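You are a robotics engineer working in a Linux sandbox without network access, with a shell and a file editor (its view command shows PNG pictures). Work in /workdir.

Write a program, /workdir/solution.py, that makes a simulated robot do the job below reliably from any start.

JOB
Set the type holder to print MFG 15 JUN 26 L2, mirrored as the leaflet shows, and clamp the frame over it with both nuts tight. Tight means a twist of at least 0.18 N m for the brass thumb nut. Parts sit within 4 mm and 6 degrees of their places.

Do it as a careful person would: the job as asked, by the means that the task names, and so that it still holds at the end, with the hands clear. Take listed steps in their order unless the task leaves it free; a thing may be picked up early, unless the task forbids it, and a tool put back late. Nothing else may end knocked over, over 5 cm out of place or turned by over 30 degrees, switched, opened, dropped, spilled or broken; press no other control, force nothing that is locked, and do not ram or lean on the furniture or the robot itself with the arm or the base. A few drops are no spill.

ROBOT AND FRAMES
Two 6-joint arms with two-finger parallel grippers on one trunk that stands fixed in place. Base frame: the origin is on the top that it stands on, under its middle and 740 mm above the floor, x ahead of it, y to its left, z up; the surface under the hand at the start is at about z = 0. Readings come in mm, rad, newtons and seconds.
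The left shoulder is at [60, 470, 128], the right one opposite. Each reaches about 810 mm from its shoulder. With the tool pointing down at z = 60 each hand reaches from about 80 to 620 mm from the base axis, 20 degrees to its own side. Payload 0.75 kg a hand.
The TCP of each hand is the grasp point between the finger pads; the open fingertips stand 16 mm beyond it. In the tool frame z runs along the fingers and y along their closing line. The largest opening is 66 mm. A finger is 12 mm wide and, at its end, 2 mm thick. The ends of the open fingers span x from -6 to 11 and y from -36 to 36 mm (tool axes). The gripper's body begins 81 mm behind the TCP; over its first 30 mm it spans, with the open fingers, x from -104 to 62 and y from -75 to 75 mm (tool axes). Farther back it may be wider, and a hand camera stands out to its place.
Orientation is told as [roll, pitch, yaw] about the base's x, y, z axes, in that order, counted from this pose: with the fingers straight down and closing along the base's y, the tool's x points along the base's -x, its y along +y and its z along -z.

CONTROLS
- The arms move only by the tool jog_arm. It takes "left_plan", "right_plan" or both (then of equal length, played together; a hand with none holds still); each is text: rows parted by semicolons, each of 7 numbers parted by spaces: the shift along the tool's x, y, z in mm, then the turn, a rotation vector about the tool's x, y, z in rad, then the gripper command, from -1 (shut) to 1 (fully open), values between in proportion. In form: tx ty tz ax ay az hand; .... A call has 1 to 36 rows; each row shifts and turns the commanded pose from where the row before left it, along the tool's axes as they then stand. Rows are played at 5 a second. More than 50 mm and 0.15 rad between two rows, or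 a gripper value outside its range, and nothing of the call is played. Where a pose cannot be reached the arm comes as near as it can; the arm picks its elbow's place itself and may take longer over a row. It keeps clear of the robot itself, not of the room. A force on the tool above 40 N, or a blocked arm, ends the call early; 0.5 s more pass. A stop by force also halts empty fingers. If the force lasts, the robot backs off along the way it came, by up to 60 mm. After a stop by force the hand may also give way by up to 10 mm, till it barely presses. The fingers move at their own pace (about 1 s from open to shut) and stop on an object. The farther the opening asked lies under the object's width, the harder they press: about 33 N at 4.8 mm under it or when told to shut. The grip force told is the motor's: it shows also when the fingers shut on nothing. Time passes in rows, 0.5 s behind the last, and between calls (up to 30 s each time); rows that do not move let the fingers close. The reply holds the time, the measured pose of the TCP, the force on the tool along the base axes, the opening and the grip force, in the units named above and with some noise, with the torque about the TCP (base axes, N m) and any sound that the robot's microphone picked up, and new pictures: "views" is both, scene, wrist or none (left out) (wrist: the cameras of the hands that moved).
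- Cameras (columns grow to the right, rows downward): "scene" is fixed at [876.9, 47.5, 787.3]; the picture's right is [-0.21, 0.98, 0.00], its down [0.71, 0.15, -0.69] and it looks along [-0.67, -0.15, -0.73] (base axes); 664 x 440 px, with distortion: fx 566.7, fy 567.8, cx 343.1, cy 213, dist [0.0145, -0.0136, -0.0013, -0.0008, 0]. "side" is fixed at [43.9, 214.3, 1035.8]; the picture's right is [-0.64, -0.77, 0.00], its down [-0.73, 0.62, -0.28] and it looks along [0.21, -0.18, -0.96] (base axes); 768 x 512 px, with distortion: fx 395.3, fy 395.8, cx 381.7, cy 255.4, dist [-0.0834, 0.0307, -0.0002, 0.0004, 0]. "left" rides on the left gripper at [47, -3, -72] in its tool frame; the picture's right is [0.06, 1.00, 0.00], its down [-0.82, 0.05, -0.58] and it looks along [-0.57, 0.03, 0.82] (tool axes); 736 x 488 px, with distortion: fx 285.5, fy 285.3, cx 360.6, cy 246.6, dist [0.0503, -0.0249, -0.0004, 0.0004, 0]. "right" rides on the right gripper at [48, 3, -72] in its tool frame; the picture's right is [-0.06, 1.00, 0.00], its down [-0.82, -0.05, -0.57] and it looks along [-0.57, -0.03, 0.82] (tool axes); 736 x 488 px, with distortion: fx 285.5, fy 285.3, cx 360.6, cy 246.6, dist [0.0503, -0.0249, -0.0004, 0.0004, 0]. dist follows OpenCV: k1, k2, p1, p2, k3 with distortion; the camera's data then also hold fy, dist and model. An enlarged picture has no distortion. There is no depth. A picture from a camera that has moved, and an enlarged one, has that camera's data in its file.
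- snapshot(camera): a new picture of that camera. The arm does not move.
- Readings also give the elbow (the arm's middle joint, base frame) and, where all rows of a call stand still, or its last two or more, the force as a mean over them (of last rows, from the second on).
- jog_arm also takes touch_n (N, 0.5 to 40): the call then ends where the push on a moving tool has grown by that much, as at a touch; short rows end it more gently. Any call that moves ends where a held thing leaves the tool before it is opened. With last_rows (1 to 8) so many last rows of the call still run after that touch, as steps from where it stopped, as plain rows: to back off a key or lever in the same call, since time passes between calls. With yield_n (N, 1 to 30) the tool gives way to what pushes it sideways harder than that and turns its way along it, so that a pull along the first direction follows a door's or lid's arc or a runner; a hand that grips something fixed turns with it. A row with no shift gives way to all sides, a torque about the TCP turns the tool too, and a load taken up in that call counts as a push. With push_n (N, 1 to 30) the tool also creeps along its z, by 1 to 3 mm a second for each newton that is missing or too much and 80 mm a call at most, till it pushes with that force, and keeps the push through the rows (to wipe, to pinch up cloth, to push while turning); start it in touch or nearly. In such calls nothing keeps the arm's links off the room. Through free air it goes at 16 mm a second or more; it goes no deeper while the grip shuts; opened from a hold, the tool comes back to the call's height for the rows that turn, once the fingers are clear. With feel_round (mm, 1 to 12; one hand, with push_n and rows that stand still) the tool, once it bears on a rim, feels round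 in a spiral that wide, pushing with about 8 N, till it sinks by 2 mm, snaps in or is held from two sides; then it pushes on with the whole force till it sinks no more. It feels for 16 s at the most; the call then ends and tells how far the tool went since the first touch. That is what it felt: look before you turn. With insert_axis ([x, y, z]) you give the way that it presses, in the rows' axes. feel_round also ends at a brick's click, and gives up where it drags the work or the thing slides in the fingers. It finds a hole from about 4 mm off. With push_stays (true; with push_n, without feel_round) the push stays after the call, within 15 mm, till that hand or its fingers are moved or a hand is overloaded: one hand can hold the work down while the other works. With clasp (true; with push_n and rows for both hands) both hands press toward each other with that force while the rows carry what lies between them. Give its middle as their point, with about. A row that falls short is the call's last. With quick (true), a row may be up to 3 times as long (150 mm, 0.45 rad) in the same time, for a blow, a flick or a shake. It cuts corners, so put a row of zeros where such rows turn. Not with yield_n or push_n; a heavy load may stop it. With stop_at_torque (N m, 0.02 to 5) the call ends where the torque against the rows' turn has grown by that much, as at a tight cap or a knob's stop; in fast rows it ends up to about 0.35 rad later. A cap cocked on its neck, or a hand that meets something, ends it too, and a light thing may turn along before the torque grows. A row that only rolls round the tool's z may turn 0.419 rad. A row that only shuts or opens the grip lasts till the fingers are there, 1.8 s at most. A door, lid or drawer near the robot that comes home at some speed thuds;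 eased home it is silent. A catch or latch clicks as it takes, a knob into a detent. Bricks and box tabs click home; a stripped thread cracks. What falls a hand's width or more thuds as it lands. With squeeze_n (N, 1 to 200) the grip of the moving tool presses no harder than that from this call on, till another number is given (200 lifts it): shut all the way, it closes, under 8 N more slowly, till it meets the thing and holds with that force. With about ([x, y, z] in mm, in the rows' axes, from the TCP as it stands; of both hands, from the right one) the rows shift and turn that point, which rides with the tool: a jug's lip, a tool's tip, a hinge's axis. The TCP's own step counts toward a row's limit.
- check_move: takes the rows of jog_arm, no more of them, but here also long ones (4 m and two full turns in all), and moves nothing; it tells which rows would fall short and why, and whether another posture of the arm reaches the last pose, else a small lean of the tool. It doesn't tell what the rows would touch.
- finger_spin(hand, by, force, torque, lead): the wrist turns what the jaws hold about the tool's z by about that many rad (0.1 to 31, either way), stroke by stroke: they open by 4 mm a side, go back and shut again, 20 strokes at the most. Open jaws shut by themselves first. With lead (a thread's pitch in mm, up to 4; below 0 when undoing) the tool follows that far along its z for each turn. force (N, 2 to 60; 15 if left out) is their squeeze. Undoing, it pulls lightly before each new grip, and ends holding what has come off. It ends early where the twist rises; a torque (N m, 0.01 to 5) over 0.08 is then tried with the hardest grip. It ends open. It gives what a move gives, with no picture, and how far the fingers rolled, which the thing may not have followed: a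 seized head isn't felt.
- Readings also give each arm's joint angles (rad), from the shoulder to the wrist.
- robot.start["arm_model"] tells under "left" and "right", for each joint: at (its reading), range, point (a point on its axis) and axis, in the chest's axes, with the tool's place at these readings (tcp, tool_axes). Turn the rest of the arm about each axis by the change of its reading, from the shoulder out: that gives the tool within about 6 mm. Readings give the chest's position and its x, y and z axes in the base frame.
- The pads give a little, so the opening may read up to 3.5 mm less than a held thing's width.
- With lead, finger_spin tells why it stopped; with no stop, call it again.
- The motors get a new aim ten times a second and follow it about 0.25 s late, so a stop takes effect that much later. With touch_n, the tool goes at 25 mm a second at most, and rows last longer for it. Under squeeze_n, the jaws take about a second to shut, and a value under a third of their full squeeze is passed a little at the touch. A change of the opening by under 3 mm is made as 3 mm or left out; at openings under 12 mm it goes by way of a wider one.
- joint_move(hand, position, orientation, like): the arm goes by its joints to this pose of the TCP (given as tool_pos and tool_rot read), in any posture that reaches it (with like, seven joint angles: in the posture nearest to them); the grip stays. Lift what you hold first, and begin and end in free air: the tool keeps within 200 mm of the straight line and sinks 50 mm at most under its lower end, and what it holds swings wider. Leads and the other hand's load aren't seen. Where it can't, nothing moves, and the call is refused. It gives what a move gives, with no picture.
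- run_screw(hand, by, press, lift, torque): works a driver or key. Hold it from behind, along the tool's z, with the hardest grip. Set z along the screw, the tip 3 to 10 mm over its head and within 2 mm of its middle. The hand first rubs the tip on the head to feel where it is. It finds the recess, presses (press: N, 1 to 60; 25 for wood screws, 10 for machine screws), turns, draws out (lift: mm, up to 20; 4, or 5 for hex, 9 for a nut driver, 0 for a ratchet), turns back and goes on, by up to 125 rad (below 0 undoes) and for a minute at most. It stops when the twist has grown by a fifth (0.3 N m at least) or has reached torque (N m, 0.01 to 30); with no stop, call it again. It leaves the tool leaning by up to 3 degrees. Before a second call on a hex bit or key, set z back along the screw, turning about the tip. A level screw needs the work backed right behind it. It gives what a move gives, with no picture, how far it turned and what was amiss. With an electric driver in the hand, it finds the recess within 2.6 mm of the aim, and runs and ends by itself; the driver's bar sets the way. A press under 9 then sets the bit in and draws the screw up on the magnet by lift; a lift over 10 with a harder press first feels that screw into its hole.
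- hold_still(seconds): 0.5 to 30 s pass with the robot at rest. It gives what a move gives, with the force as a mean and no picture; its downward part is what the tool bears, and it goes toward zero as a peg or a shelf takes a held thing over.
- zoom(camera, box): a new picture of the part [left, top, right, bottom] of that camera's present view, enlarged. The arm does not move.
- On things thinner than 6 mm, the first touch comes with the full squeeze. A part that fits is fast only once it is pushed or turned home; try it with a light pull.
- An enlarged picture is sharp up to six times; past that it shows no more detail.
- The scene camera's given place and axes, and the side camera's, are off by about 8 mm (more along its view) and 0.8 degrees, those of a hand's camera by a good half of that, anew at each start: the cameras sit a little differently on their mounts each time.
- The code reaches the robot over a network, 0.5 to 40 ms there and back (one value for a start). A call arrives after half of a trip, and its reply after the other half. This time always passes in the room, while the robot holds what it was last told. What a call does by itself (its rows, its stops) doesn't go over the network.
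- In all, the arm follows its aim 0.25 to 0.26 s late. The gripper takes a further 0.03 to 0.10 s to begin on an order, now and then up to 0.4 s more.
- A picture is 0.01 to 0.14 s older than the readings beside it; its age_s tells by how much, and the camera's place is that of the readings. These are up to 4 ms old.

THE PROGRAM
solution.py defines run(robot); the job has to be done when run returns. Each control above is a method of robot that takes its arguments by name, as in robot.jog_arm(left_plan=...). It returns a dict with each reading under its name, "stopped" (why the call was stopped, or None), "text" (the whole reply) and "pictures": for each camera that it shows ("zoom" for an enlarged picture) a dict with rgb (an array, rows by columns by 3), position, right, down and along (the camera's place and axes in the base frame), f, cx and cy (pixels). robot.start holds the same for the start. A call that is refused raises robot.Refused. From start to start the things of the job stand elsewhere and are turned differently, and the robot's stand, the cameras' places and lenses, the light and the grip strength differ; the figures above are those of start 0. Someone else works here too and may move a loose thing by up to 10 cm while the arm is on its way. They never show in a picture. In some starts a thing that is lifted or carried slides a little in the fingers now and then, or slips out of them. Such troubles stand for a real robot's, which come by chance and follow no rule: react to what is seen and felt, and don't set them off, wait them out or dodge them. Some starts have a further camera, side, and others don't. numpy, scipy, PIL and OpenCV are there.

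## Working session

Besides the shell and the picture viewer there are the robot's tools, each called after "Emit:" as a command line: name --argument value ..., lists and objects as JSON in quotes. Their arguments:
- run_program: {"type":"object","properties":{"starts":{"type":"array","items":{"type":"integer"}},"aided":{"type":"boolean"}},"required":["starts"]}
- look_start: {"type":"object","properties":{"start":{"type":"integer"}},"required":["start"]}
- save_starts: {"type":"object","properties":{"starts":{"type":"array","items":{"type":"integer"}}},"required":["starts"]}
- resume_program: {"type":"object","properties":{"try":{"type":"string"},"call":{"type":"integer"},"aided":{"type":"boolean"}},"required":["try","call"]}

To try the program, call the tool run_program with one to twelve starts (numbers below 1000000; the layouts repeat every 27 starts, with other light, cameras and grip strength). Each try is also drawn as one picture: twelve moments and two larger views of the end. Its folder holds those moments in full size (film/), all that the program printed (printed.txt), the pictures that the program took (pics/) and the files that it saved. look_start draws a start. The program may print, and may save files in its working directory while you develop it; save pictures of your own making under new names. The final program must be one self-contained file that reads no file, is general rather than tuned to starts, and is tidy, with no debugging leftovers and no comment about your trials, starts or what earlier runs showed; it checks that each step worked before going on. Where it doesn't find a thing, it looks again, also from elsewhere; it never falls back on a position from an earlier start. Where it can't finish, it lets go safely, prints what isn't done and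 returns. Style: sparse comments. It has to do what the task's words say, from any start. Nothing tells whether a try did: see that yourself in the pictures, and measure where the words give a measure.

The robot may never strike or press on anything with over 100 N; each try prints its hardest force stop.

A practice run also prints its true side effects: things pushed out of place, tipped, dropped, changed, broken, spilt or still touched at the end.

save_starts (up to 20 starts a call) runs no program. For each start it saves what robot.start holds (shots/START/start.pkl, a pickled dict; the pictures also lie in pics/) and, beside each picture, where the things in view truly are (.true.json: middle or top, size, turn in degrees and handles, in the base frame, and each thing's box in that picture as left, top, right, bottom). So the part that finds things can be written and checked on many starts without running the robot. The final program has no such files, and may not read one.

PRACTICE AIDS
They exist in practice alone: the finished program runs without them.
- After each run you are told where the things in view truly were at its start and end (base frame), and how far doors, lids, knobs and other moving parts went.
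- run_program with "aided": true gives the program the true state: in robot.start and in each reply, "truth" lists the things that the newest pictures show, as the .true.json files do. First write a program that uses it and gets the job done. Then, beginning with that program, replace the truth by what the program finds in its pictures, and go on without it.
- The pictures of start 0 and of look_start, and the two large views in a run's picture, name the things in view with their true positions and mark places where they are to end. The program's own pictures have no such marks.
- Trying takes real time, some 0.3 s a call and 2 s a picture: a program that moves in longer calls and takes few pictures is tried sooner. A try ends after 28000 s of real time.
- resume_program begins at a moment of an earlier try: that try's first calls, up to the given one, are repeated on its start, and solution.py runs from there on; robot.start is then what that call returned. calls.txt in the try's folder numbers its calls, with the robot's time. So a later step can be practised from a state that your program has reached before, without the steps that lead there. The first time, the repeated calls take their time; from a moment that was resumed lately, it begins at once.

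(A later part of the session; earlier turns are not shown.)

```bash
cd /workdir && cat src/40_arm.py src/50_bench.py
```

```text
class Trouble(Exception):
    """A step did not work."""


class OutOfReach(Trouble):
    pass


def pointing(place, yaw, tilt=0.0):
    """A tool pose with the fingers down; a positive tilt leans the hand to its camera's side."""
    return pose(place, rot(Z * yaw) @ FINGERS_DOWN @ rot(-Y * tilt))


def between(a, b, share, turn):
    return pose(a[:3, 3] + (b[:3, 3] - a[:3, 3]) * share, rot(turn * share) @ a[:3, :3])


class Chain:
    """An arm's kinematics."""

    JOINTS = [0, 1, 3, 4, 5, 6]

    def __init__(self, model, chest):
        self.zero = np.array(model["at"])[self.JOINTS]
        self.low, self.high = np.array(model["range"])[self.JOINTS].T
        self.points = carry(chest, np.array(model["point"])[self.JOINTS])
        self.axes = unit(np.array(model["axis"])[self.JOINTS]) @ chest[:3, :3].T
        self.tool = chest @ pose(model["tcp"], upright(model["tool_axes"]))
        self.shoulder = self.points[1]
        self.roll_sense = np.sign(self.axes[5] @ self.tool[:3, 2])

    def links(self, joints):
        T, out = np.eye(4), []
        for point, axis, angle in zip(self.points, self.axes, joints - self.zero):
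            turn = rot(axis * angle)
            T = T @ pose(point - turn @ point, turn)
            out.append(T)
        return np.array(out)

    def forward(self, joints):
        return self.links(joints)[-1] @ self.tool

    def solve(self, T, joints):
        for _ in range(40):
            links = self.links(joints)
            now = links[-1] @ self.tool
            axes = np.einsum("kij,kj->ki", links[:, :3, :3], self.axes)
            points = np.einsum("kij,kj->ki", links[:, :3, :3], self.points) + links[:, :3, 3]
            J = np.hstack([np.cross(axes, now[:3, 3] - points) / 300, axes]).T
            miss = np.r_[(T[:3, 3] - now[:3, 3]) / 300, rotvec(T[:3, :3] @ now[:3, :3].T)]
            if abs(miss).max() < 2e-5:
                return joints
            step = np.linalg.solve(J.T @ J + 1e-6 * np.eye(6), J.T @ miss)
            joints = joints + step * min(1, 0.35 / abs(step).max())
        return None

    def guess(self, T):
        """Joint angles from which solve finds the usual posture for this pose."""
        out = T[:3, 3] - 200 * T[:3, 2] - self.shoulder
        home = self.tool[:3, 3] - self.shoulder
        swing = wrap(np.arctan2(out[1], out[0]) - np.arctan2(home[1], home[0])) * np.sign(self.axes[0, 2])
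        joints = np.array([self.zero[0] + swing, 0.3, 1.4, 0, 1.4, 0])
        now = self.forward(joints)
        joints[5] = wrap(np.arctan2(T[:3, 0] @ now[:3, 1], T[:3, 0] @ now[:3, 0]) * self.roll_sense)
        return joints

    def wound(self, joints):
        """How far the wrist is turned clockwise from the middle of its range."""
        return joints[5] * self.roll_sense

    def room(self, joints):
        """How far the nearest joint is from its end."""
        if joints is None:
            return -1.0
        return min((joints - self.low - [0, 0, 0.1, 0, 0, 0]).min(), (self.high - joints).min())


class Arm:
    """One arm, moved in true poses: it makes up for its joints' friction and its readings' error."""

    def __init__(self, robot, side):
        start = robot.start
        self.robot, self.side = robot, side
        self.chain = Chain(start["arm_model"][side], pose(start["chest position"], upright(start["chest axes"])))
        self.easy_yaw = -np.sign(self.chain.shoulder[1]) * np.pi / 2
        self.offset, self.lean = np.zeros(3), np.eye(3)
        self.told_mount = inv(self.chain.tool) @ Picture(start["pictures"][side]).told
        self.mount = self.told_mount
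        self.note(start)
        self.opening = self.opened = min(self.width, 66.0)
        self.held = self.origin = None
        self.restart()

    def note(self, reply):
        turn = Rotation.from_euler("xyz", reply[self.side + "_tool_rot"]).as_matrix() @ FINGERS_DOWN
        self.reply, self.reading = reply, pose(reply[self.side + "_tool_pos"], turn)
        self.joints = np.array(reply[self.side + "_joint angles"])[Chain.JOINTS]
        self.width = reply[self.side + "_grip_width"]
        self.force = np.array(reply[self.side + "_force"])

    @property
    def pose(self):
        return self.as_true(self.reading)

    def as_true(self, T):
        return pose(T[:3, 3] + self.offset, self.lean @ T[:3, :3])

    def as_read(self, T):
        return pose(T[:3, 3] - self.offset, self.lean.T @ T[:3, :3])

    def correct(self, error):
        """Takes it that the hand truly is at error @ pose."""
        true = error @ self.pose
        self.offset, self.lean = true[:3, 3] - self.reading[:3, 3], true[:3, :3] @ self.reading[:3, :3].T

    def level_by(self, T, point=(0, 0, 0)):
        """Corrects the readings by a thing that is seen at T and is known to be level. Gives its pose."""
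        pivot = carry(T, point)
        error = pose(pivot, levelling(T[:3, 2])) @ pose(-pivot)
        self.correct(error)
        return error @ T

    def joints_for(self, T):
        return self.chain.solve(self.as_read(T), self.chain.guess(self.as_read(T)))

    def reaches(self, *poses, bend=0.6):
        """Whether the arm gets to these poses with its elbow bent by at least that much."""
        return all(self.chain.room(joints) > 0.04 and joints[2] > bend for joints in map(self.joints_for, poses))

    def present(self):
        joints = self.chain.solve(self.reading, self.joints)
        return self.joints if joints is None else joints

    def friction(self, joints):
        """How far each joint trails its command; at the shoulder that grows with the load."""
        out = norm((self.chain.forward(joints)[:3, 3] - self.chain.shoulder)[:2]) / 550
        return np.array([4.5, 3 + 9.5 * out ** 1.5, 6.5, 2.5, 1, 3]) * 1e-3

    def restart(self):
        """For when the robot has put the command back to where the arm stands."""
        self.goal = self.driven = self.present()
        self.sag, self.play = np.zeros(6), np.zeros(6)

    def rebase(self):
        """For when the hand is free: what it trails its goal by is taken as sag."""
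        now = self.present()
        self.sag, self.goal, self.driven = self.sag + self.driven - now, now, now

    def command(self):
        return self.chain.forward(self.driven + self.sag + self.play)

    def row(self, before, after):
        change = inv(before) @ after
        return " ".join(f"{v:.5f}" for v in (*change[:3, 3], *rotvec(change), self.opening / 33 - 1))

    def can_go(self, *stops):
        """Whether the arm gets through these poses without meeting the robot."""
        try:
            path = self.path(stops, 40.0)
        except OutOfReach:
            return False
        poses = [self.chain.forward(joints) for joints in [self.goal] + path[::-(len(path) // 12 + 1)][::-1]]
        plan = ";".join(self.row(a, b) for a, b in zip(poses, poses[1:]))
        return "short" not in self.robot.check_move(**{self.side + "_plan": plan})["text"]

    def path(self, stops, step):
        joints, out = self.goal, []
        for stop in stops:
            a, b = self.chain.forward(joints), self.as_read(stop)
            turn = rotvec(b[:3, :3] @ a[:3, :3].T)
            for turn in (turn, turn - 2 * np.pi * unit(turn))[:1 + (norm(turn) > 1)]:
                rows = int(max(norm(b[:3, 3] - a[:3, 3]) / step, norm(turn) / min(step / 150, 0.133))) + 1
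                shares = np.arange(1, rows + 1) / rows
                if rows > 3:
                    shares = np.r_[shares[0] / 3, shares[:-1], 1 - shares[0] / 3, 1]
                leg = [joints]
                for share in shares:
                    leg.append(self.chain.solve(between(a, b, share, turn), leg[-1]))
                    if self.chain.room(leg[-1]) < min(0.0, self.chain.room(joints)):
                        break
                else:
                    break
            else:
                raise OutOfReach(f"the {self.side} hand can't reach {np.round(stop[:3, 3])}")
            out, joints = out + leg[1:], leg[-1]
        return out

    def move(self, *stops, step=30.0, rest=1, opening=None, **options):
        """Goes on from the last goal through these poses. With options, a stop is no trouble and is told."""
        if opening is not None:
            self.opened, self.opening = self.opening or self.opened, opening
        path, rows = self.path(stops, step), []
        for joints in path + [path[-1] if path else self.goal] * rest:
            before, change = self.command(), joints - self.driven
            moves = (abs(change) > 1.5e-3) | (change * self.play > 0)
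            self.play = np.where(moves, np.sign(change) * self.friction(joints), self.play)
            self.goal, self.driven = joints, np.where(moves, joints, self.driven)
            after = self.command()
            turn = rotvec(after[:3, :3] @ before[:3, :3].T)
            poses = [before, between(before, after, 0.5, turn), after] if norm(turn) > 0.148 else [before, after]
            rows += [self.row(a, b) for a, b in zip(poses, poses[1:])]
        stop = ""
        for first in range(0, len(rows), 36):
            plan = {self.side + "_plan": ";".join(rows[first:first + 36])}
            self.note(self.robot.jog_arm(**plan, views="none", **options))
            stop = self.reply["stopped"] or ("short of its goal" if "short by" in self.reply["text"] else "")
            if "left the tool" in stop or self.width < 5:
                stop, self.origin = stop or ("" if self.origin is None else "nothing is held"), None
            if stop:
                self.restart()
                if not options:
                    raise Trouble(f"the {self.side} hand: {stop}")
                break
        return stop

    def spin(self, place, point, angle, wobble=0.0, **options):
        """Turns the upright hand clockwise about its point, which stays at place or circles round it."""
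        yaw = yaw_of(self.lean @ self.chain.forward(self.goal)[:3, :3] @ FINGERS_DOWN)
        shares = np.linspace(0, 1, int(abs(angle) / 0.13) + 2)[1:]
        circle = [wobble * np.sin(np.pi * s) ** 2 * rot(Z * 8 * np.pi * s)[0] for s in shares]
        return self.move(*(pointing(place + off, yaw - angle * s) @ pose(-point) for s, off in zip(shares, circle)),
                         step=20, **options)

    def settle(self, T, within=1.0, tries=5, step=30.0):
        """Moves through free air to T and corrects till it is there."""
        for _ in range(tries):
            miss = inv(T) @ self.pose
            if norm(miss[:3, 3]) < within and norm(rotvec(miss)) < 0.012 * max(within, 0.7):
                return
            self.rebase()
            self.move(T, step=step)

    def lower(self, most):
        """Goes straight down till the hand bears on something, and eases off. Tells whether it does."""
        self.rebase()
        start = self.pose
        for depth in np.arange(5, most + 5, 5):
            before = self.pose[2, 3]
            self.move(shifted(start, -Z * depth), step=3)
            if depth > 5 and before - self.pose[2, 3] < 2.5:
                self.move(shifted(start, Z * (self.pose[2, 3] - start[2, 3] - 1)), step=3)
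                return True
        return False

    def grip(self, opening):
        self.origin = None
        self.move(opening=opening, rest=2)
        return self.width

    def rise(self, by):
        self.rebase()
        self.move(shifted(self.pose, Z * by / 3), shifted(self.pose, Z * by), step=12)

    def look(self, point=None, span=0.0):
        """A picture from the hand's camera; with a point, an enlarged one of span mm around it."""
        if point is None:
            data = self.robot.snapshot(camera=self.side)["pictures"][self.side]
        else:
            wide = Picture(self.robot.start["pictures"][self.side], self.pose @ self.mount)
            size = np.array([wide.w, wide.h]) * np.clip(span * wide.scale(point) / wide.h, 1 / 6, 1)
            corner = np.clip(wide.pixels(point) - size / 2, 0, (wide.w, wide.h) - size)
            data = self.robot.zoom(camera=self.side, box=[int(v) for v in (*corner, *(corner + size))])
            data = data["pictures"]["zoom"]
        picture = Picture(data)
        self.reading = picture.told @ inv(self.told_mount)
        picture.camera = self.pose @ self.mount
        picture.whole = picture.free
        picture.free = picture.without(*(carry(self.pose, finger_corners(self.width, side)) for side in (-1, 1)),
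                                       grow=int(picture.K[0, 0] / 90))
        return picture

    def measure_load(self, picture, model, spread, pivot=(0, 0, 0)):
        """Fits the held thing, which may have slid and swung between the fingers. Gives the fit's score."""
        def fit(slide, swing):
            guess = pose(FINGERTIP + slide * Z, rot(Y * swing)) @ pose(-FINGERTIP) @ self.held
            return Fit(picture, model, self.pose @ guess, spread, pivot).search(3)

        still = fit(0, 0)
        slid = max((fit(slide, swing) for slide in (1, 5) for swing in (-0.2, 0, 0.2)), key=lambda fit: fit.score)
        best = slid if slid.score > still.score + 0.05 else still
        if best.score > 0.4:
            self.held = inv(self.pose) @ best.pose
        return best.score

    @property
    def load(self):
        return self.pose @ self.held

    def calibrate(self, picture):
        """Finds the camera's true place on the hand from the fingers in its picture."""
        picture.camera = self.told_mount
        fits = [Fit(picture, finger_edges(self.width), pose(Z * z), [5, 4, 3, 0.01, 0.01, 0.01]).search(3)
                for z in (-5, 0, 5)]
        best = max(fits, key=lambda fit: fit.score)
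        best = Fit(picture, best.model, pose(best.pose[:3, 3]), [5, 5, 5, 0.01, 0.01, 0.01]).refine()
        if best.score > 0.7:
            self.mount = inv(best.pose) @ self.told_mount
        return best.score


class Bench:
    """The two arms and what is known of the holder."""

    PARKS = {"left": pointing((250, 330, 240), -0.6), "right": pointing((250, -340, 240), 0.6)}

    def __init__(self, robot):
        self.robot = robot
        self.left, self.right = Arm(robot, "left"), Arm(robot, "right")
        self.holder = None
        self.row = []
        self.rng, self.setbacks, self.problem = np.random.default_rng(0), 0, None

    def prepare(self):
        for arm in (self.right, self.left):
            seen = arm.calibrate(Picture(self.robot.start["pictures"][arm.side]))
            self.park(arm)
            if seen < 0.85 and arm.calibrate(Picture(self.robot.snapshot(camera=arm.side)["pictures"][arm.side])) < 0.7 > seen:
                raise Trouble(f"the {arm.side} camera doesn't show its fingers")
        self.locate_holder()

    def park(self, arm):
        self.travel(arm, self.PARKS[arm.side], 150, within=30)

    def withdraw(self):
        self.free_hands()
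        self.park(self.left)
        self.park(self.right)

    def other(self, arm):
        return self.left if arm is self.right else self.right

    def clear_for(self, arm):
        idle = self.other(arm)
        if norm((idle.pose - self.PARKS[idle.side])[:3, 3]) > 50:
            self.park(idle)

    @staticmethod
    def way(arm, T, height):
        """The stops on the way to T with the TCP at least this high."""
        if norm((T - arm.pose)[:2, 3]) < 20 and norm(rotvec(inv(T) @ arm.pose)) < 0.3:
            return [T]
        return [shifted(P, Z * (height - P[2, 3])) for P in (arm.pose, T) if P[2, 3] < height - 2] + [T]

    def travel(self, arm, T, height, within=3.0, step=30.0):
        arm.rebase()
        arm.move(*self.way(arm, T, height), step=step)
        if norm((T - arm.pose)[:3, 3]) > within:
            arm.settle(T, within, 3)

    def can_take(self, arm, grasp, height, bend=0.8):
        """Whether the arm can come down to this grasp, with room to spare towards its base."""
        inward = 14 * unit((arm.chain.shoulder - grasp[:3, 3]) * (1, 1, 0)) - 6 * Z
        return (arm.reaches(grasp, shifted(grasp, Z * 60), bend=bend)
                and arm.can_go(*self.way(arm, shifted(grasp, Z * 60), height), shifted(grasp, inward)))

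    @staticmethod
    def take(arm, grasp, thing):
        """Comes down to the grasp, shuts the fingers on the thing and lifts it a little."""
        arm.settle(shifted(grasp, Z * 9), 1.5, 2, step=10)
        unloaded = max(arm.force[2], 3)
        for _ in range(3):
            arm.settle(grasp, 1.3, 1, step=6)
            short = (arm.pose - grasp)[2, 3]
            if short > 1.3 and arm.force[2] > unloaded + 7:
                arm.move(shifted(grasp, Z * short), step=3)
                break
        if norm((grasp - arm.pose)[:3, 3] / (3, 3, 7)) > 1:
            raise Trouble("the fingers didn't get to their place")
        arm.held = inv(arm.pose) @ thing
        arm.held[1, 3] = 0
        arm.grip(0)
        arm.origin = arm.as_read(thing)
        arm.move(shifted(grasp, Z * 14), step=6)

    def put_down(self, arm, grasp, height):
        """Sets the load down with the hand at this pose. Gives the pose in which it was left."""
        self.travel(arm, shifted(grasp, Z * 18), height, step=25)
        if not arm.lower(40):
            raise Trouble("the table wasn't felt")
        landed = arm.load
        arm.grip(arm.opened)
        arm.rise(50)
        return landed

    def free_hands(self):
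        """Puts back what a hand still carries, lets go of anything else and lifts the hands."""
        for arm in (self.left, self.right):
            if arm.origin is not None:
                self.put_down(arm, arm.as_true(arm.origin) @ inv(arm.held), 110)
            elif arm.opening == 0:
                arm.grip(arm.opened)
            if arm.pose[2, 3] < 120:
                arm.rise(130 - arm.pose[2, 3])
            if arm.opening < 36:
                arm.grip(36)

    @staticmethod
    def viewpoint(arm, x, y, z):
        """The upright pose nearest to this place that the arm reaches with ease."""
        inward = unit((arm.chain.shoulder - (x, y, z)) * (1, 1, 0))
        poses = (pointing((x, y, z) + shift * inward, 0) for shift in (*range(0, 200, 15), *range(-20, -160, -20)))
        return next((T for T in poses if arm.reaches(T, bend=0.7)), pointing((x, y, z), 0))

    def overview(self, arm, x, y, z=240):
        self.clear_for(arm)
        x, y = (x, y) + self.rng.uniform(-20, 20, 2) * (self.setbacks > 0)
        self.travel(arm, self.viewpoint(arm, x, y, z), 150, within=20)
        return self.look_past_holder(arm)

    def clearance(self, T, opening, wall=np.inf):
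        """How far the hand stays from the holder and the mast, and its body from what leans back from x = wall."""
        points = carry(T, hand_points(opening))
        local = abs(carry(inv(self.holder), points))
        local[:, 2] = points[:, 2]
        holder = min(np.linalg.norm(np.maximum(local - size, 0), axis=1).min() for size in ((126, 40, 8), (126, 22, 56)))
        mast = (np.linalg.norm(points[:, :2], axis=1) - np.where(points[:, 2] < 75, 48, 28)).min()
        body = points[hand_points(opening)[:, 2] < -80]
        return min(holder, mast, (wall + 0.7 * body[:, 2] - body[:, 0]).min())

    @staticmethod
    def wall(picture, T):
        """The x from which on something tall, such as the leaflet, may stand near this place."""
        green, seen = picture.from_above(picture.tint(GREEN), 0, 0.25)
        light, _ = picture.from_above(picture.soft.min(2), 0, 0.25)
        pale = seen & (green < 0.05) & (light > np.median(light[green > 0.1]))
        cells = np.argwhere(cv2.morphologyEx(pale.astype(np.uint8), cv2.MORPH_OPEN, np.ones((7, 7))))[:, ::-1] * 4.0 + TABLE_LOW
        near = cells[(abs(cells[:, 1] - T[1, 3]) < 130) & (cells[:, 0] > 320), 0]
        return max(near.min(initial=min(T[0, 3] + 35, 400)), 330)

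    @staticmethod
    def bare_spots(picture, room):
        """Places on the table with so much bare top around them."""
        green, _ = picture.from_above(picture.tint(GREEN), 0, 0.5)
        bare = cv2.morphologyEx((green > 0.08).astype(np.uint8), cv2.MORPH_CLOSE, np.ones((2, 2)))
        distance = 2 * cv2.distanceTransform(np.pad(bare, 1), cv2.DIST_L2, 5)[1:-1, 1:-1]
        return np.argwhere(distance[::5, ::5] > room)[:, ::-1] * 10.0 + TABLE_LOW

    def fixed_pictures(self):
        for camera in ("scene", "side"):
            if camera in self.robot.start["pictures"]:
                yield Picture(self.robot.snapshot(camera=camera)["pictures"][camera])

    def locate_holder(self):
        """Takes the holder's yaw from a fixed camera and its place from the left hand's."""
        arm = self.left
        rough = next(filter(None, map(find_holder, self.fixed_pictures())), None)
        middle = rough.pose[:2, 3] if rough else np.array([240.0, -20.0])
        for aside in ((0, 40), (-50, 60), (60, 60)):
            self.travel(arm, self.viewpoint(arm, *(middle + aside), 200), 200, within=15)
            fit = find_holder(arm.look(), 0.05)
            if fit:
                break
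        else:
            raise Trouble("the holder wasn't found")
        level = levelling(fit.pose[:3, 2]) @ fit.pose[:3, :3]
        yaw = yaw_of(rough.pose if rough else level)
        reach = rot(Z * yaw) @ fit.pose[:3, :3].T @ (fit.pose - arm.pose)[:3, 3]
        self.holder = flat(*(arm.pose[:3, 3] + reach)[:2], HOLDER_TOP, yaw)
        arm.correct(self.holder @ inv(fit.pose))

    def above_holder(self, arm):
        self.clear_for(arm)
        x, y = self.holder[:2, 3]
        self.travel(arm, self.viewpoint(arm, x, y + 0.1 * arm.chain.shoulder[1], 190), 150, within=20)

    def take_bearings(self, arm):
        """Corrects an arm's readings by a look at the holder from well above."""
        self.above_holder(arm)
        self.sight_holder(arm, 12)

    def in_holder(self, u, v=0.0, z=0.0):
        return self.holder @ pose((u, v, z))

    def beside_holder(self, T):
        return bool((abs(carry(inv(self.holder), T[:3, 3])[:2]) > (126, 36)).any())

    def look_past_holder(self, arm, *zoom):
        picture = arm.look(*zoom)
        picture.free = picture.without(carry(self.holder, block(-126, 126, -40, 40, -36, -28)),
                                       carry(self.holder, block(-126, 126, -22, 22, -28, 18)), grow=0)
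        return picture

    def row_bodies(self):
        return [carry(self.in_holder(u, 0, -SLOT_DEPTH), sort_corners(name)) for name, u in self.row]

    def sight_holder(self, arm, spread, *bodies, model=None, least=0.5):
        """Corrects the arm's readings by a look at the holder; bodies hide parts of it."""
        picture = arm.look()
        turn = 0.004 + spread / 300
        free = picture.without(*bodies, *([] if model else self.row_bodies()))
        fit = Fit(picture, model or holder_edges, self.holder, [spread, spread, spread, turn, turn, turn],
                  carry(inv(self.holder), arm.pose[:3, 3]), free).search()
        if fit.score < least or fit.count < 40:
            raise Trouble("the holder wasn't seen clearly")
        arm.correct(self.holder @ inv(fit.pose))
        picture.camera = arm.pose @ arm.mount
        return picture

    def read_line(self, arm):
        """Measures where the sorts stand in the slot."""
        picture = arm.look(self.holder[:3, 3], 200)
        seen = Fit(picture, holder_edges, self.holder, [2, 2, 2, 0.01, 0.01, 0.01], free=picture.without(*self.row_bodies()))
        seen = seen.search(2).pose
        for k, (name, u) in enumerate(self.row):
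            fit = Fit(picture, lambda eye: glyph_edges(eye, name), seen @ pose((u, 0, -SLOT_DEPTH)),
                      [1.5, 0.6, 0.2, 0.003, 0.003, 0.02], (0, 0, SORT_HEIGHT)).search(2)
            if fit.score < 0.4:
                raise Trouble(f"{name} isn't seen in the line")
            self.row[k] = name, u + fit.change[0]
```

```bash
cd /workdir && cat src/60_sorts.py src/70_frame.py
```

```text
class Compositor:
    """Sets the line with the left hand."""

    OPEN, CARRY = 36.0, 100.0
    VIEWS = [(170, 250), (300, 250), (110, 300), (230, 350), (350, 140), (150, 110), (370, 340), (100, 190)]

    def __init__(self, bench):
        self.bench, self.arm = bench, bench.left
        self.known = []
        self.case_yaw = -np.pi / 2

    def survey(self, x, y):
        arm = self.arm
        zooms = []
        for middle, _ in list(red_marks(self.bench.overview(arm, x, y, 220), CASE_FLOOR + SORT_HEIGHT)):
            spot = np.r_[middle, CASE_FLOOR + SORT_HEIGHT]
            if len(zooms) < 6 and not any(zoom.shows(zoom.pixels(spot + block(-24, 24, -24, 24, 0, 0))).all() for zoom in zooms):
                zooms.append(self.bench.look_past_holder(arm, spot, 170))
                for sort in find_sorts(zooms[-1]):
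                    self.remember(*sort)
        yaws = [yaw_of(T) for name, T, _ in self.known if name != "1"]
        if yaws:
            self.case_yaw = min(yaws, key=lambda yaw: abs(wrap(np.array(yaws) - yaw)).sum())

    def locate(self, name):
        """Where a sort of that name stands; it looks from more places till it has seen one."""
        least = 0 if any(sort[0] == name for sort in self.known) else 2
        for count, view in enumerate(self.VIEWS + [None]):
            seen = [sort for sort in self.known if sort[0] == name]
            if seen and count >= least:
                return self.facing(name, max(seen, key=lambda sort: sort[2])[1])
            if view:
                self.survey(*view)
        raise Trouble(f"{name} wasn't found")

    def remember(self, name, T, likeness):
        if not any(norm((T - other)[:2, 3]) < 15 and before > likeness for _, other, before in self.known):
            self.forget(T)
            self.known.append((name, T, likeness))

    def forget(self, T):
        self.known = [sort for sort in self.known if norm((T - sort[1])[:2, 3]) > 15]

    def facing(self, name, T):
        """The 1 looks the same turned round, so it is taken to stand like the others."""
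        turned = name == "1" and abs(wrap(yaw_of(T) - self.case_yaw)) > np.pi / 2
        return T @ flat(0, 0, 0, np.pi * turned)

    @staticmethod
    def hold(name, tilt):
        """The hand's pose in a sort's frame."""
        return pointing((-2.5 if len(name) == 1 else 0, 0, 17), 0, tilt) @ pose(-FINGERTIP)

    def free_end(self):
        name, u = self.bench.row[-1] if self.bench.row else (None, SLOT_END)
        return u - (sort_width(name) / 2 if name else 0)

    def measure(self, name, guess, spread, span=60):
        picture = self.arm.look(carry(guess, (0, 0, 20)), span)
        return Fit(picture, sort_edges(name), guess, spread, (0, 0, 24)).search(3)

    def pick(self, name, rough, hold):
        arm = self.arm
        arm.opening = self.OPEN
        self.bench.travel(arm, shifted(rough @ hold, Z * 60), self.CARRY, within=6)
        picture = arm.look(carry(rough, (0, 0, 25)), 130)
        near = [self.facing(name, T) for seen, T, _ in find_sorts(picture, rough[2, 3] + np.array([0, -10, 10])) if seen == name]
        self.forget(rough)
        T = min(near, key=lambda T: norm((T - rough)[:2, 3]), default=None)
        if T is None or abs(wrap(yaw_of(T) - yaw_of(rough))) > 0.4:
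            raise Trouble(f"{name} isn't where it was")
        fit = Fit(picture, sort_edges(name), T, [3, 3, 5, 0.04, 0.04, 0.06], (0, 0, SORT_HEIGHT)).search(3)
        if fit.score > 0.55:
            T = pose(fit.pose[:3, 3], rot(Z * yaw_of(fit.pose)))
        arm.settle(shifted(T @ hold, Z * 22), 2.5, 2)
        fit = self.measure(name, T, [3, 3, 3, 0.025, 0.025, 0.06])
        if fit.score < 0.55:
            raise Trouble(f"{name} wasn't seen clearly")
        T = arm.level_by(fit.pose, (0, 0, 24))
        self.bench.take(arm, T @ hold, T)
        arm.held[:3, :3] = hold[:3, :3].T
        self.check_held(name, hold)

    def check_held(self, name, hold):
        arm = self.arm
        if not 12.5 < arm.width < 19:
            raise Trouble(f"{name} isn't in the fingers")
        picture = arm.look(carry(arm.load, (0, 0, 19)), 64)
        if arm.measure_load(picture, sort_edges(name), [2, 1, 2, 0.015, 0.08, 0.015], (0, 0, 24)) < 0.45:
            raise Trouble(f"{name} isn't seen in the fingers")
        slide = carry(inv(arm.held), FINGERTIP) - carry(hold, FINGERTIP)
        if abs(slide).max() > 6 or norm(rotvec(arm.held @ hold)) > 0.16:
            raise Trouble(f"{name} has slid in the fingers")

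    def insert(self, name, hold, side):
        """Dips one edge of the foot into the slot, brings it to the wall and rights it on the way down."""
        arm, bench = self.arm, self.bench
        half = sort_width(name) / 2
        home = self.free_end() - half
        last = home - half + SLOT_END < 8
        u = home - (4 if last else 5.5)

        def at(u, inside, depth, roll=0.15):
            edge = bench.in_holder(u, side * (SLOT_SIDE - inside), -depth)
            return edge @ pose(turn=rot(-X * side * roll)) @ pose((0, -side * FOOT_SIDE, 0)) @ inv(arm.held)

        def edge():
            return carry(inv(bench.holder) @ arm.load, (0, side * FOOT_SIDE, 0)) * (1, 1, -1)

        bench.travel(arm, at(u, 3.5, -34), self.CARRY, 8, step=25)
        self.check_held(name, hold)
        bench.sight_holder(arm, 5, carry(arm.load, sort_corners(name)))
        arm.settle(at(u, 3.5, -23), 1.8, 3, step=12)
        arm.settle(at(u, 3.5, -7), 1.8, 2, step=8)
        bench.sight_holder(arm, 1, carry(arm.load, sort_corners(name)))
        arm.settle(at(u, 3.5, -4), 1.5, 3, step=5)
        if last:
            u = home + 0.3
            arm.move(at(u + 1.5, 3.5, -4), at(u, 3.5, -3), step=2)
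        for depth in (3.5, 6, 8):
            arm.move(at(u, 3.5, depth), step=2.5)
            if edge()[2] > 1.8:
                break
        arm.move(at(u, -4, depth), at(u, -4, depth + 3, 0.08), at(u, -2, 10, 0), at(u, 0.45, 14, 0), step=2.5)
        if edge()[2] < SLOT_DEPTH - 2:
            arm.move(at(u, 0.45, 15, 0), at(u - 1, -2, 16, 0), at(u, 2.5, 16, 0), at(u, 0.45, 15, 0), step=2)
        if edge()[2] < SLOT_DEPTH - 2:
            arm.move(at(u, 0.45, -25, 0), step=8)
            return False
        arm.move(at(u, 0.45, 11.5, 0), at(home + 3, 0.45, 11.5, 0), step=2.5)
        u = edge()[0]
        arm.move(at(u, 0.45, 12.5, 0), step=2)
        arm.grip(28)
        arm.rise(45)
        bench.row.append((name, u))
        return True

    def setting_hold(self, name, T):
        """A hold with which the sort can both be taken and be set, if there is one."""
        home = self.bench.in_holder(self.free_end() - sort_width(name) / 2 + 4, 0, -SLOT_DEPTH)
        for bend in (1.1, 0.88):
            for tilt in (0.2, 0.3, 0.1, 0.4, 0.0, 0.5):
                hold = self.hold(name, tilt)
                if self.arm.reaches(home @ hold, bend=bend) and self.bench.can_take(self.arm, T @ hold, self.CARRY):
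                    return hold
        return None

    def restage(self, name, T):
        """Stands a sort that is awkward to take on a bare spot, turned as it will be set."""
        arm, bench = self.arm, self.bench
        holds = [flat(0, 0, 0, turn) @ self.hold(name, tilt)
                 for turn in (0, np.pi) for tilt in (0, -0.15, 0.15, -0.3, 0.3, -0.45, 0.45)]
        spots = np.vstack([bench.bare_spots(bench.overview(arm, x, 230), 42) for x in (130, 330)])
        spots = spots[np.argsort(np.linalg.norm(spots - (220, 200), axis=1))][:120:3]
        for hold in holds:
            if bench.can_take(arm, T @ hold, self.CARRY):
                for spot in spots:
                    stage = flat(*spot, 0, yaw_of(bench.holder))
                    if (bench.clearance(stage @ hold, self.OPEN, 400) > 15 and bench.can_take(arm, stage @ hold, self.CARRY)
                            and self.setting_hold(name, stage) is not None):
                        self.pick(name, T, hold)
                        return bench.put_down(arm, stage @ inv(arm.held), self.CARRY)
        raise Trouble(f"{name} is out of reach")

    def set_sort(self, name):
        arm, bench = self.arm, self.bench
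        arm.opening = self.OPEN
        T = self.locate(name)
        hold = self.setting_hold(name, T)
        if hold is None:
            T = self.restage(name, T)
            hold = self.setting_hold(name, T)
        self.pick(name, T, hold)
        if not any(self.insert(name, hold, side) for side in (1, -1, 1)):
            raise Trouble(f"{name} didn't go into the slot")

    def check_set(self, name):
        """Looks whether the newest sort stands in the slot, and where."""
        arm, bench = self.arm, self.bench
        bench.sight_holder(arm, 2)
        fit = self.measure(name, bench.in_holder(bench.row[-1][1], 0, -SLOT_DEPTH), [2, 0.5, 1, 0.02, 0.02, 0.02])
        bench.row.pop()
        if fit.score < 0.35:
            raise Trouble(f"{name} isn't seen in the slot")
        bench.row.append((name, (inv(bench.holder) @ fit.pose)[0, 3]))

    def step(self, index):
        if len(self.bench.row) == index:
            self.set_sort(LINE[index])
        self.check_set(LINE[index])


class Framer:
    """Lays the frame over the line with the right hand."""

    OPEN, CARRY = 54.0, 120.0

    def __init__(self, bench):
        self.bench, self.arm = bench, bench.right
        self.rest = None

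    def locate(self):
        arm, bench = self.arm, self.bench
        spots = [fit.pose[:2, 3] for fit in map(find_frame, bench.fixed_pictures()) if fit]
        spots = [spot for spot in spots if spot[1] < 0][:1] + [(300, -310), (200, -240), (400, -270), bench.holder[:2, 3] - (0, 80)]
        for x, y in spots:
            bench.overview(arm, x - 10, max(y, -330), 260)
            picture = arm.look()
            fit = find_frame(picture, 0.04) or self.rest is not None and find_fallen_frame(picture)
            if fit:
                return fit.pose
        raise Trouble("the frame wasn't found")

    def measure(self, guess, spread, rolls=(0,)):
        picture = self.arm.look()
        picture.free = picture.without(*self.bench.row_bodies())
        fits = [Fit(picture, frame_edges, guess @ pose(turn=rot(X * roll)), spread).search() for roll in rolls]
        fit = max(fits, key=lambda fit: fit.score + 0.05 * (fit is fits[0]))
        if fit.score < 0.55 or fit.count < 60:
            raise Trouble("the frame wasn't seen clearly")
        return fit.pose

    def adapted(self, T, hold):
        """The hold for a frame that may lean: with the hand rolled less, and its fingertips above the holder."""
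        roll = np.arcsin(T[2, 1])
        grasp = T @ pose(turn=rot(X * (np.clip(roll, -0.3, 0.3) - roll))) @ hold
        edge = carry(T, [(0, v, -FRAME_THICKNESS) for v in (-20, 20)])[:, 2].min()
        tip = carry(grasp, [FINGERTIP + Y * v for v in (-20, 20)])[:, 2].min()
        lowest = -np.inf if self.bench.beside_holder(T) else HOLDER_TOP + 1.2
        return inv(T) @ shifted(grasp, Z * (max(edge - 2.5, lowest) - tip))

    def best_hold(self, T):
        """The hold with which the frame can be laid, and the nearest one with which it can be taken."""
        arm, bench = self.arm, self.bench
        for aside, tilt, yaw in product((0, 20, -20, 40, -40), (0, -0.15, 0.15, -0.3, 0.3), (np.pi, 0)):
            hold = pointing((aside, 0, -FRAME_THICKNESS - 2.5), yaw, tilt) @ pose(-FINGERTIP)
            grip = self.adapted(T, hold)
            if ((bench.clearance(T @ grip, self.OPEN) > 2 or not bench.beside_holder(T))
                    and arm.reaches(bench.in_holder(0, 0, 20) @ hold, bend=0.9) and bench.can_take(arm, T @ grip, self.CARRY)):
                return shifted(hold, -X * aside), grip
        raise Trouble("the frame is out of reach")

    def pick(self, T):
        arm, bench = self.arm, self.bench
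        arm.opening = self.OPEN
        T = T @ flat(0, 0, 0, np.pi * (abs(wrap(yaw_of(T) - yaw_of(bench.holder))) > np.pi / 2))
        hold, grip = self.best_hold(T)
        bench.travel(arm, shifted(T @ grip, Z * 75), self.CARRY, 6)
        T = self.measure(T, [8, 8, 6, 0.05, 0.03, 0.04], (0, -0.2, 0.2))
        if T[2, 2] < 0.995 or bench.beside_holder(T) and bench.clearance(T @ grip, self.OPEN) < 2:
            hold, grip = self.best_hold(T)
            bench.travel(arm, shifted(T @ grip, Z * 75), self.CARRY, 6)
        arm.settle(shifted(T @ grip, Z * 25), 2.5, 2)
        T = self.measure(T, [2, 2, 2, 0.01, 0.01, 0.01])
        bench.take(arm, T @ grip, T)
        self.rest = arm.origin = arm.origin if self.rest is None else self.rest
        self.check_held(hold)
        return hold

    def check_held(self, hold):
        arm = self.arm
        if not 35 < arm.width < 42:
            raise Trouble("the frame isn't in the fingers")
        picture = arm.look()
        picture.free = picture.without(*self.bench.row_bodies())
        if arm.measure_load(picture, frame_edges, [3, 1, 3, 0.02, 0.05, 0.02]) < 0.5:
            raise Trouble("the frame isn't seen in the fingers")
        aside, _, depth = -carry(inv(arm.held), FINGERTIP)
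        if depth < (4.7 if self.bench.setbacks < 4 else 3) or abs(aside) > 12 or norm(rotvec(arm.held @ hold)) > 0.25:
            raise Trouble("the frame has slid in the fingers")

    def lay(self, hold):
        """Dips one bar beside the line, brings it against the type and feels for the studs."""
        arm, bench = self.arm, self.bench

        def at(u, v, height, roll=0.0):
            return bench.in_holder(u, v, height) @ pose(turn=rot(X * roll)) @ pose(Z * FRAME_THICKNESS) @ inv(arm.held)

        def height(u=0.0):
            return carry(inv(bench.holder) @ arm.load, (u, 0, -FRAME_THICKNESS))[2]

        def sight(spread):
            bench.sight_holder(arm, spread, *(carry(arm.load, bar) for bar in frame_bars()), model=line_edges(bench.row))

        bench.travel(arm, at(0, -50, 55), self.CARRY, 8, step=20)
        self.check_held(hold)
        sight(6)
        arm.settle(at(1.3, -32, 32), 2.5, 2, step=12)
        sight(2)
        arm.settle(at(1.3, -2.5, 27, 0.2), 1.5, 3, step=8)
        self.check_held(hold)
        sight(1.5)
        arm.settle(at(1.3, -2.5, 22, 0.2), 1.2, 3, step=5)
        arm.move(at(1.3, -2.5, 12, 0.2), step=2.5)
        arm.move(at(1.3, 3.5, 12, 0.2), at(1.3, 3.5, 11.5), at(1.3, 0, 11), step=2.5)
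        for u in (0.5, -2, -5, 0, 3, 6):
            level = min(height(), STUD_HEIGHT) - 4
            arm.move(at(u, -4, level), at(u, 4, level), at(u, 0, level), at(u / 2, 0, level - 4), step=2)
            if height() < 10.5:
                arm.move(at(0, -2, 3), at(0, 2, 0), at(0, 0, -3), step=2.5)
            if 4 <= height() < 8.5:
                self.check_held(hold)
            if height() < 4 or height() < 8.5 and abs(height(STUD_AT) - height(-STUD_AT)) < 10:
                arm.move(at(0, 0, height()), step=2.5)
                arm.grip(self.OPEN)
                arm.rise(70)
                return True
        arm.move(at(0, 0, 35), step=6)
        return False

    def on_holder(self):
        """The frame's pose if it is seen to lie along the holder, and whether it is down over the studs."""
        arm, bench = self.arm, self.bench
        bench.above_holder(arm)
        bench.sight_holder(arm, 6, model=line_edges(bench.row, holder_base), least=0.35)
        picture = arm.look(bench.holder[:3, 3], 210)
        holder = Fit(picture, line_edges(bench.row, holder_base), bench.holder, [1, 1, 1, 0.01, 0.01, 0.01]).refine().pose
        picture.free, seat = picture.without(*bench.row_bodies()), holder @ pose(Z * FRAME_THICKNESS)
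        leans = [((0, 0, 1), 0 * X), ((0, 0, 7), -0.06 * Y), ((0, 0, 7), 0.06 * Y), ((0, 0, 16), 0 * X),
                 ((0, 8, 13), -0.6 * X), ((0, -8, 13), 0.6 * X)]
        fit = (best_frame(picture, [seat], [1, 1, 1, 0.01, 0.01, 0.01], 0.6)
               or best_frame(picture, [seat @ pose(up, rot(lean)) for up, lean in leans], [5, 4, 4, 0.1, 0.02, 0.03], 0.5))
        if fit is None:
            return None, False
        ends = carry(inv(seat) @ fit.pose, [(-STUD_AT, 0, 0), (STUD_AT, 0, 0)]) - [(-STUD_AT, 0, 0), (STUD_AT, 0, 0)]
        return bench.holder @ inv(holder) @ fit.pose, bool((abs(ends) < (2.5, 2, 4)).all())

    def fit_frame(self):
        T = None
        if self.rest is None:
            self.bench.take_bearings(self.arm)
            self.bench.read_line(self.arm)
        else:
            T, seated = self.on_holder()
            if seated:
                return
        hold = self.pick(self.locate() if T is None else T)
        if not (any(self.lay(hold) for _ in range(3)) and self.on_holder()[1]):
            raise Trouble("the frame isn't down over the studs")
```

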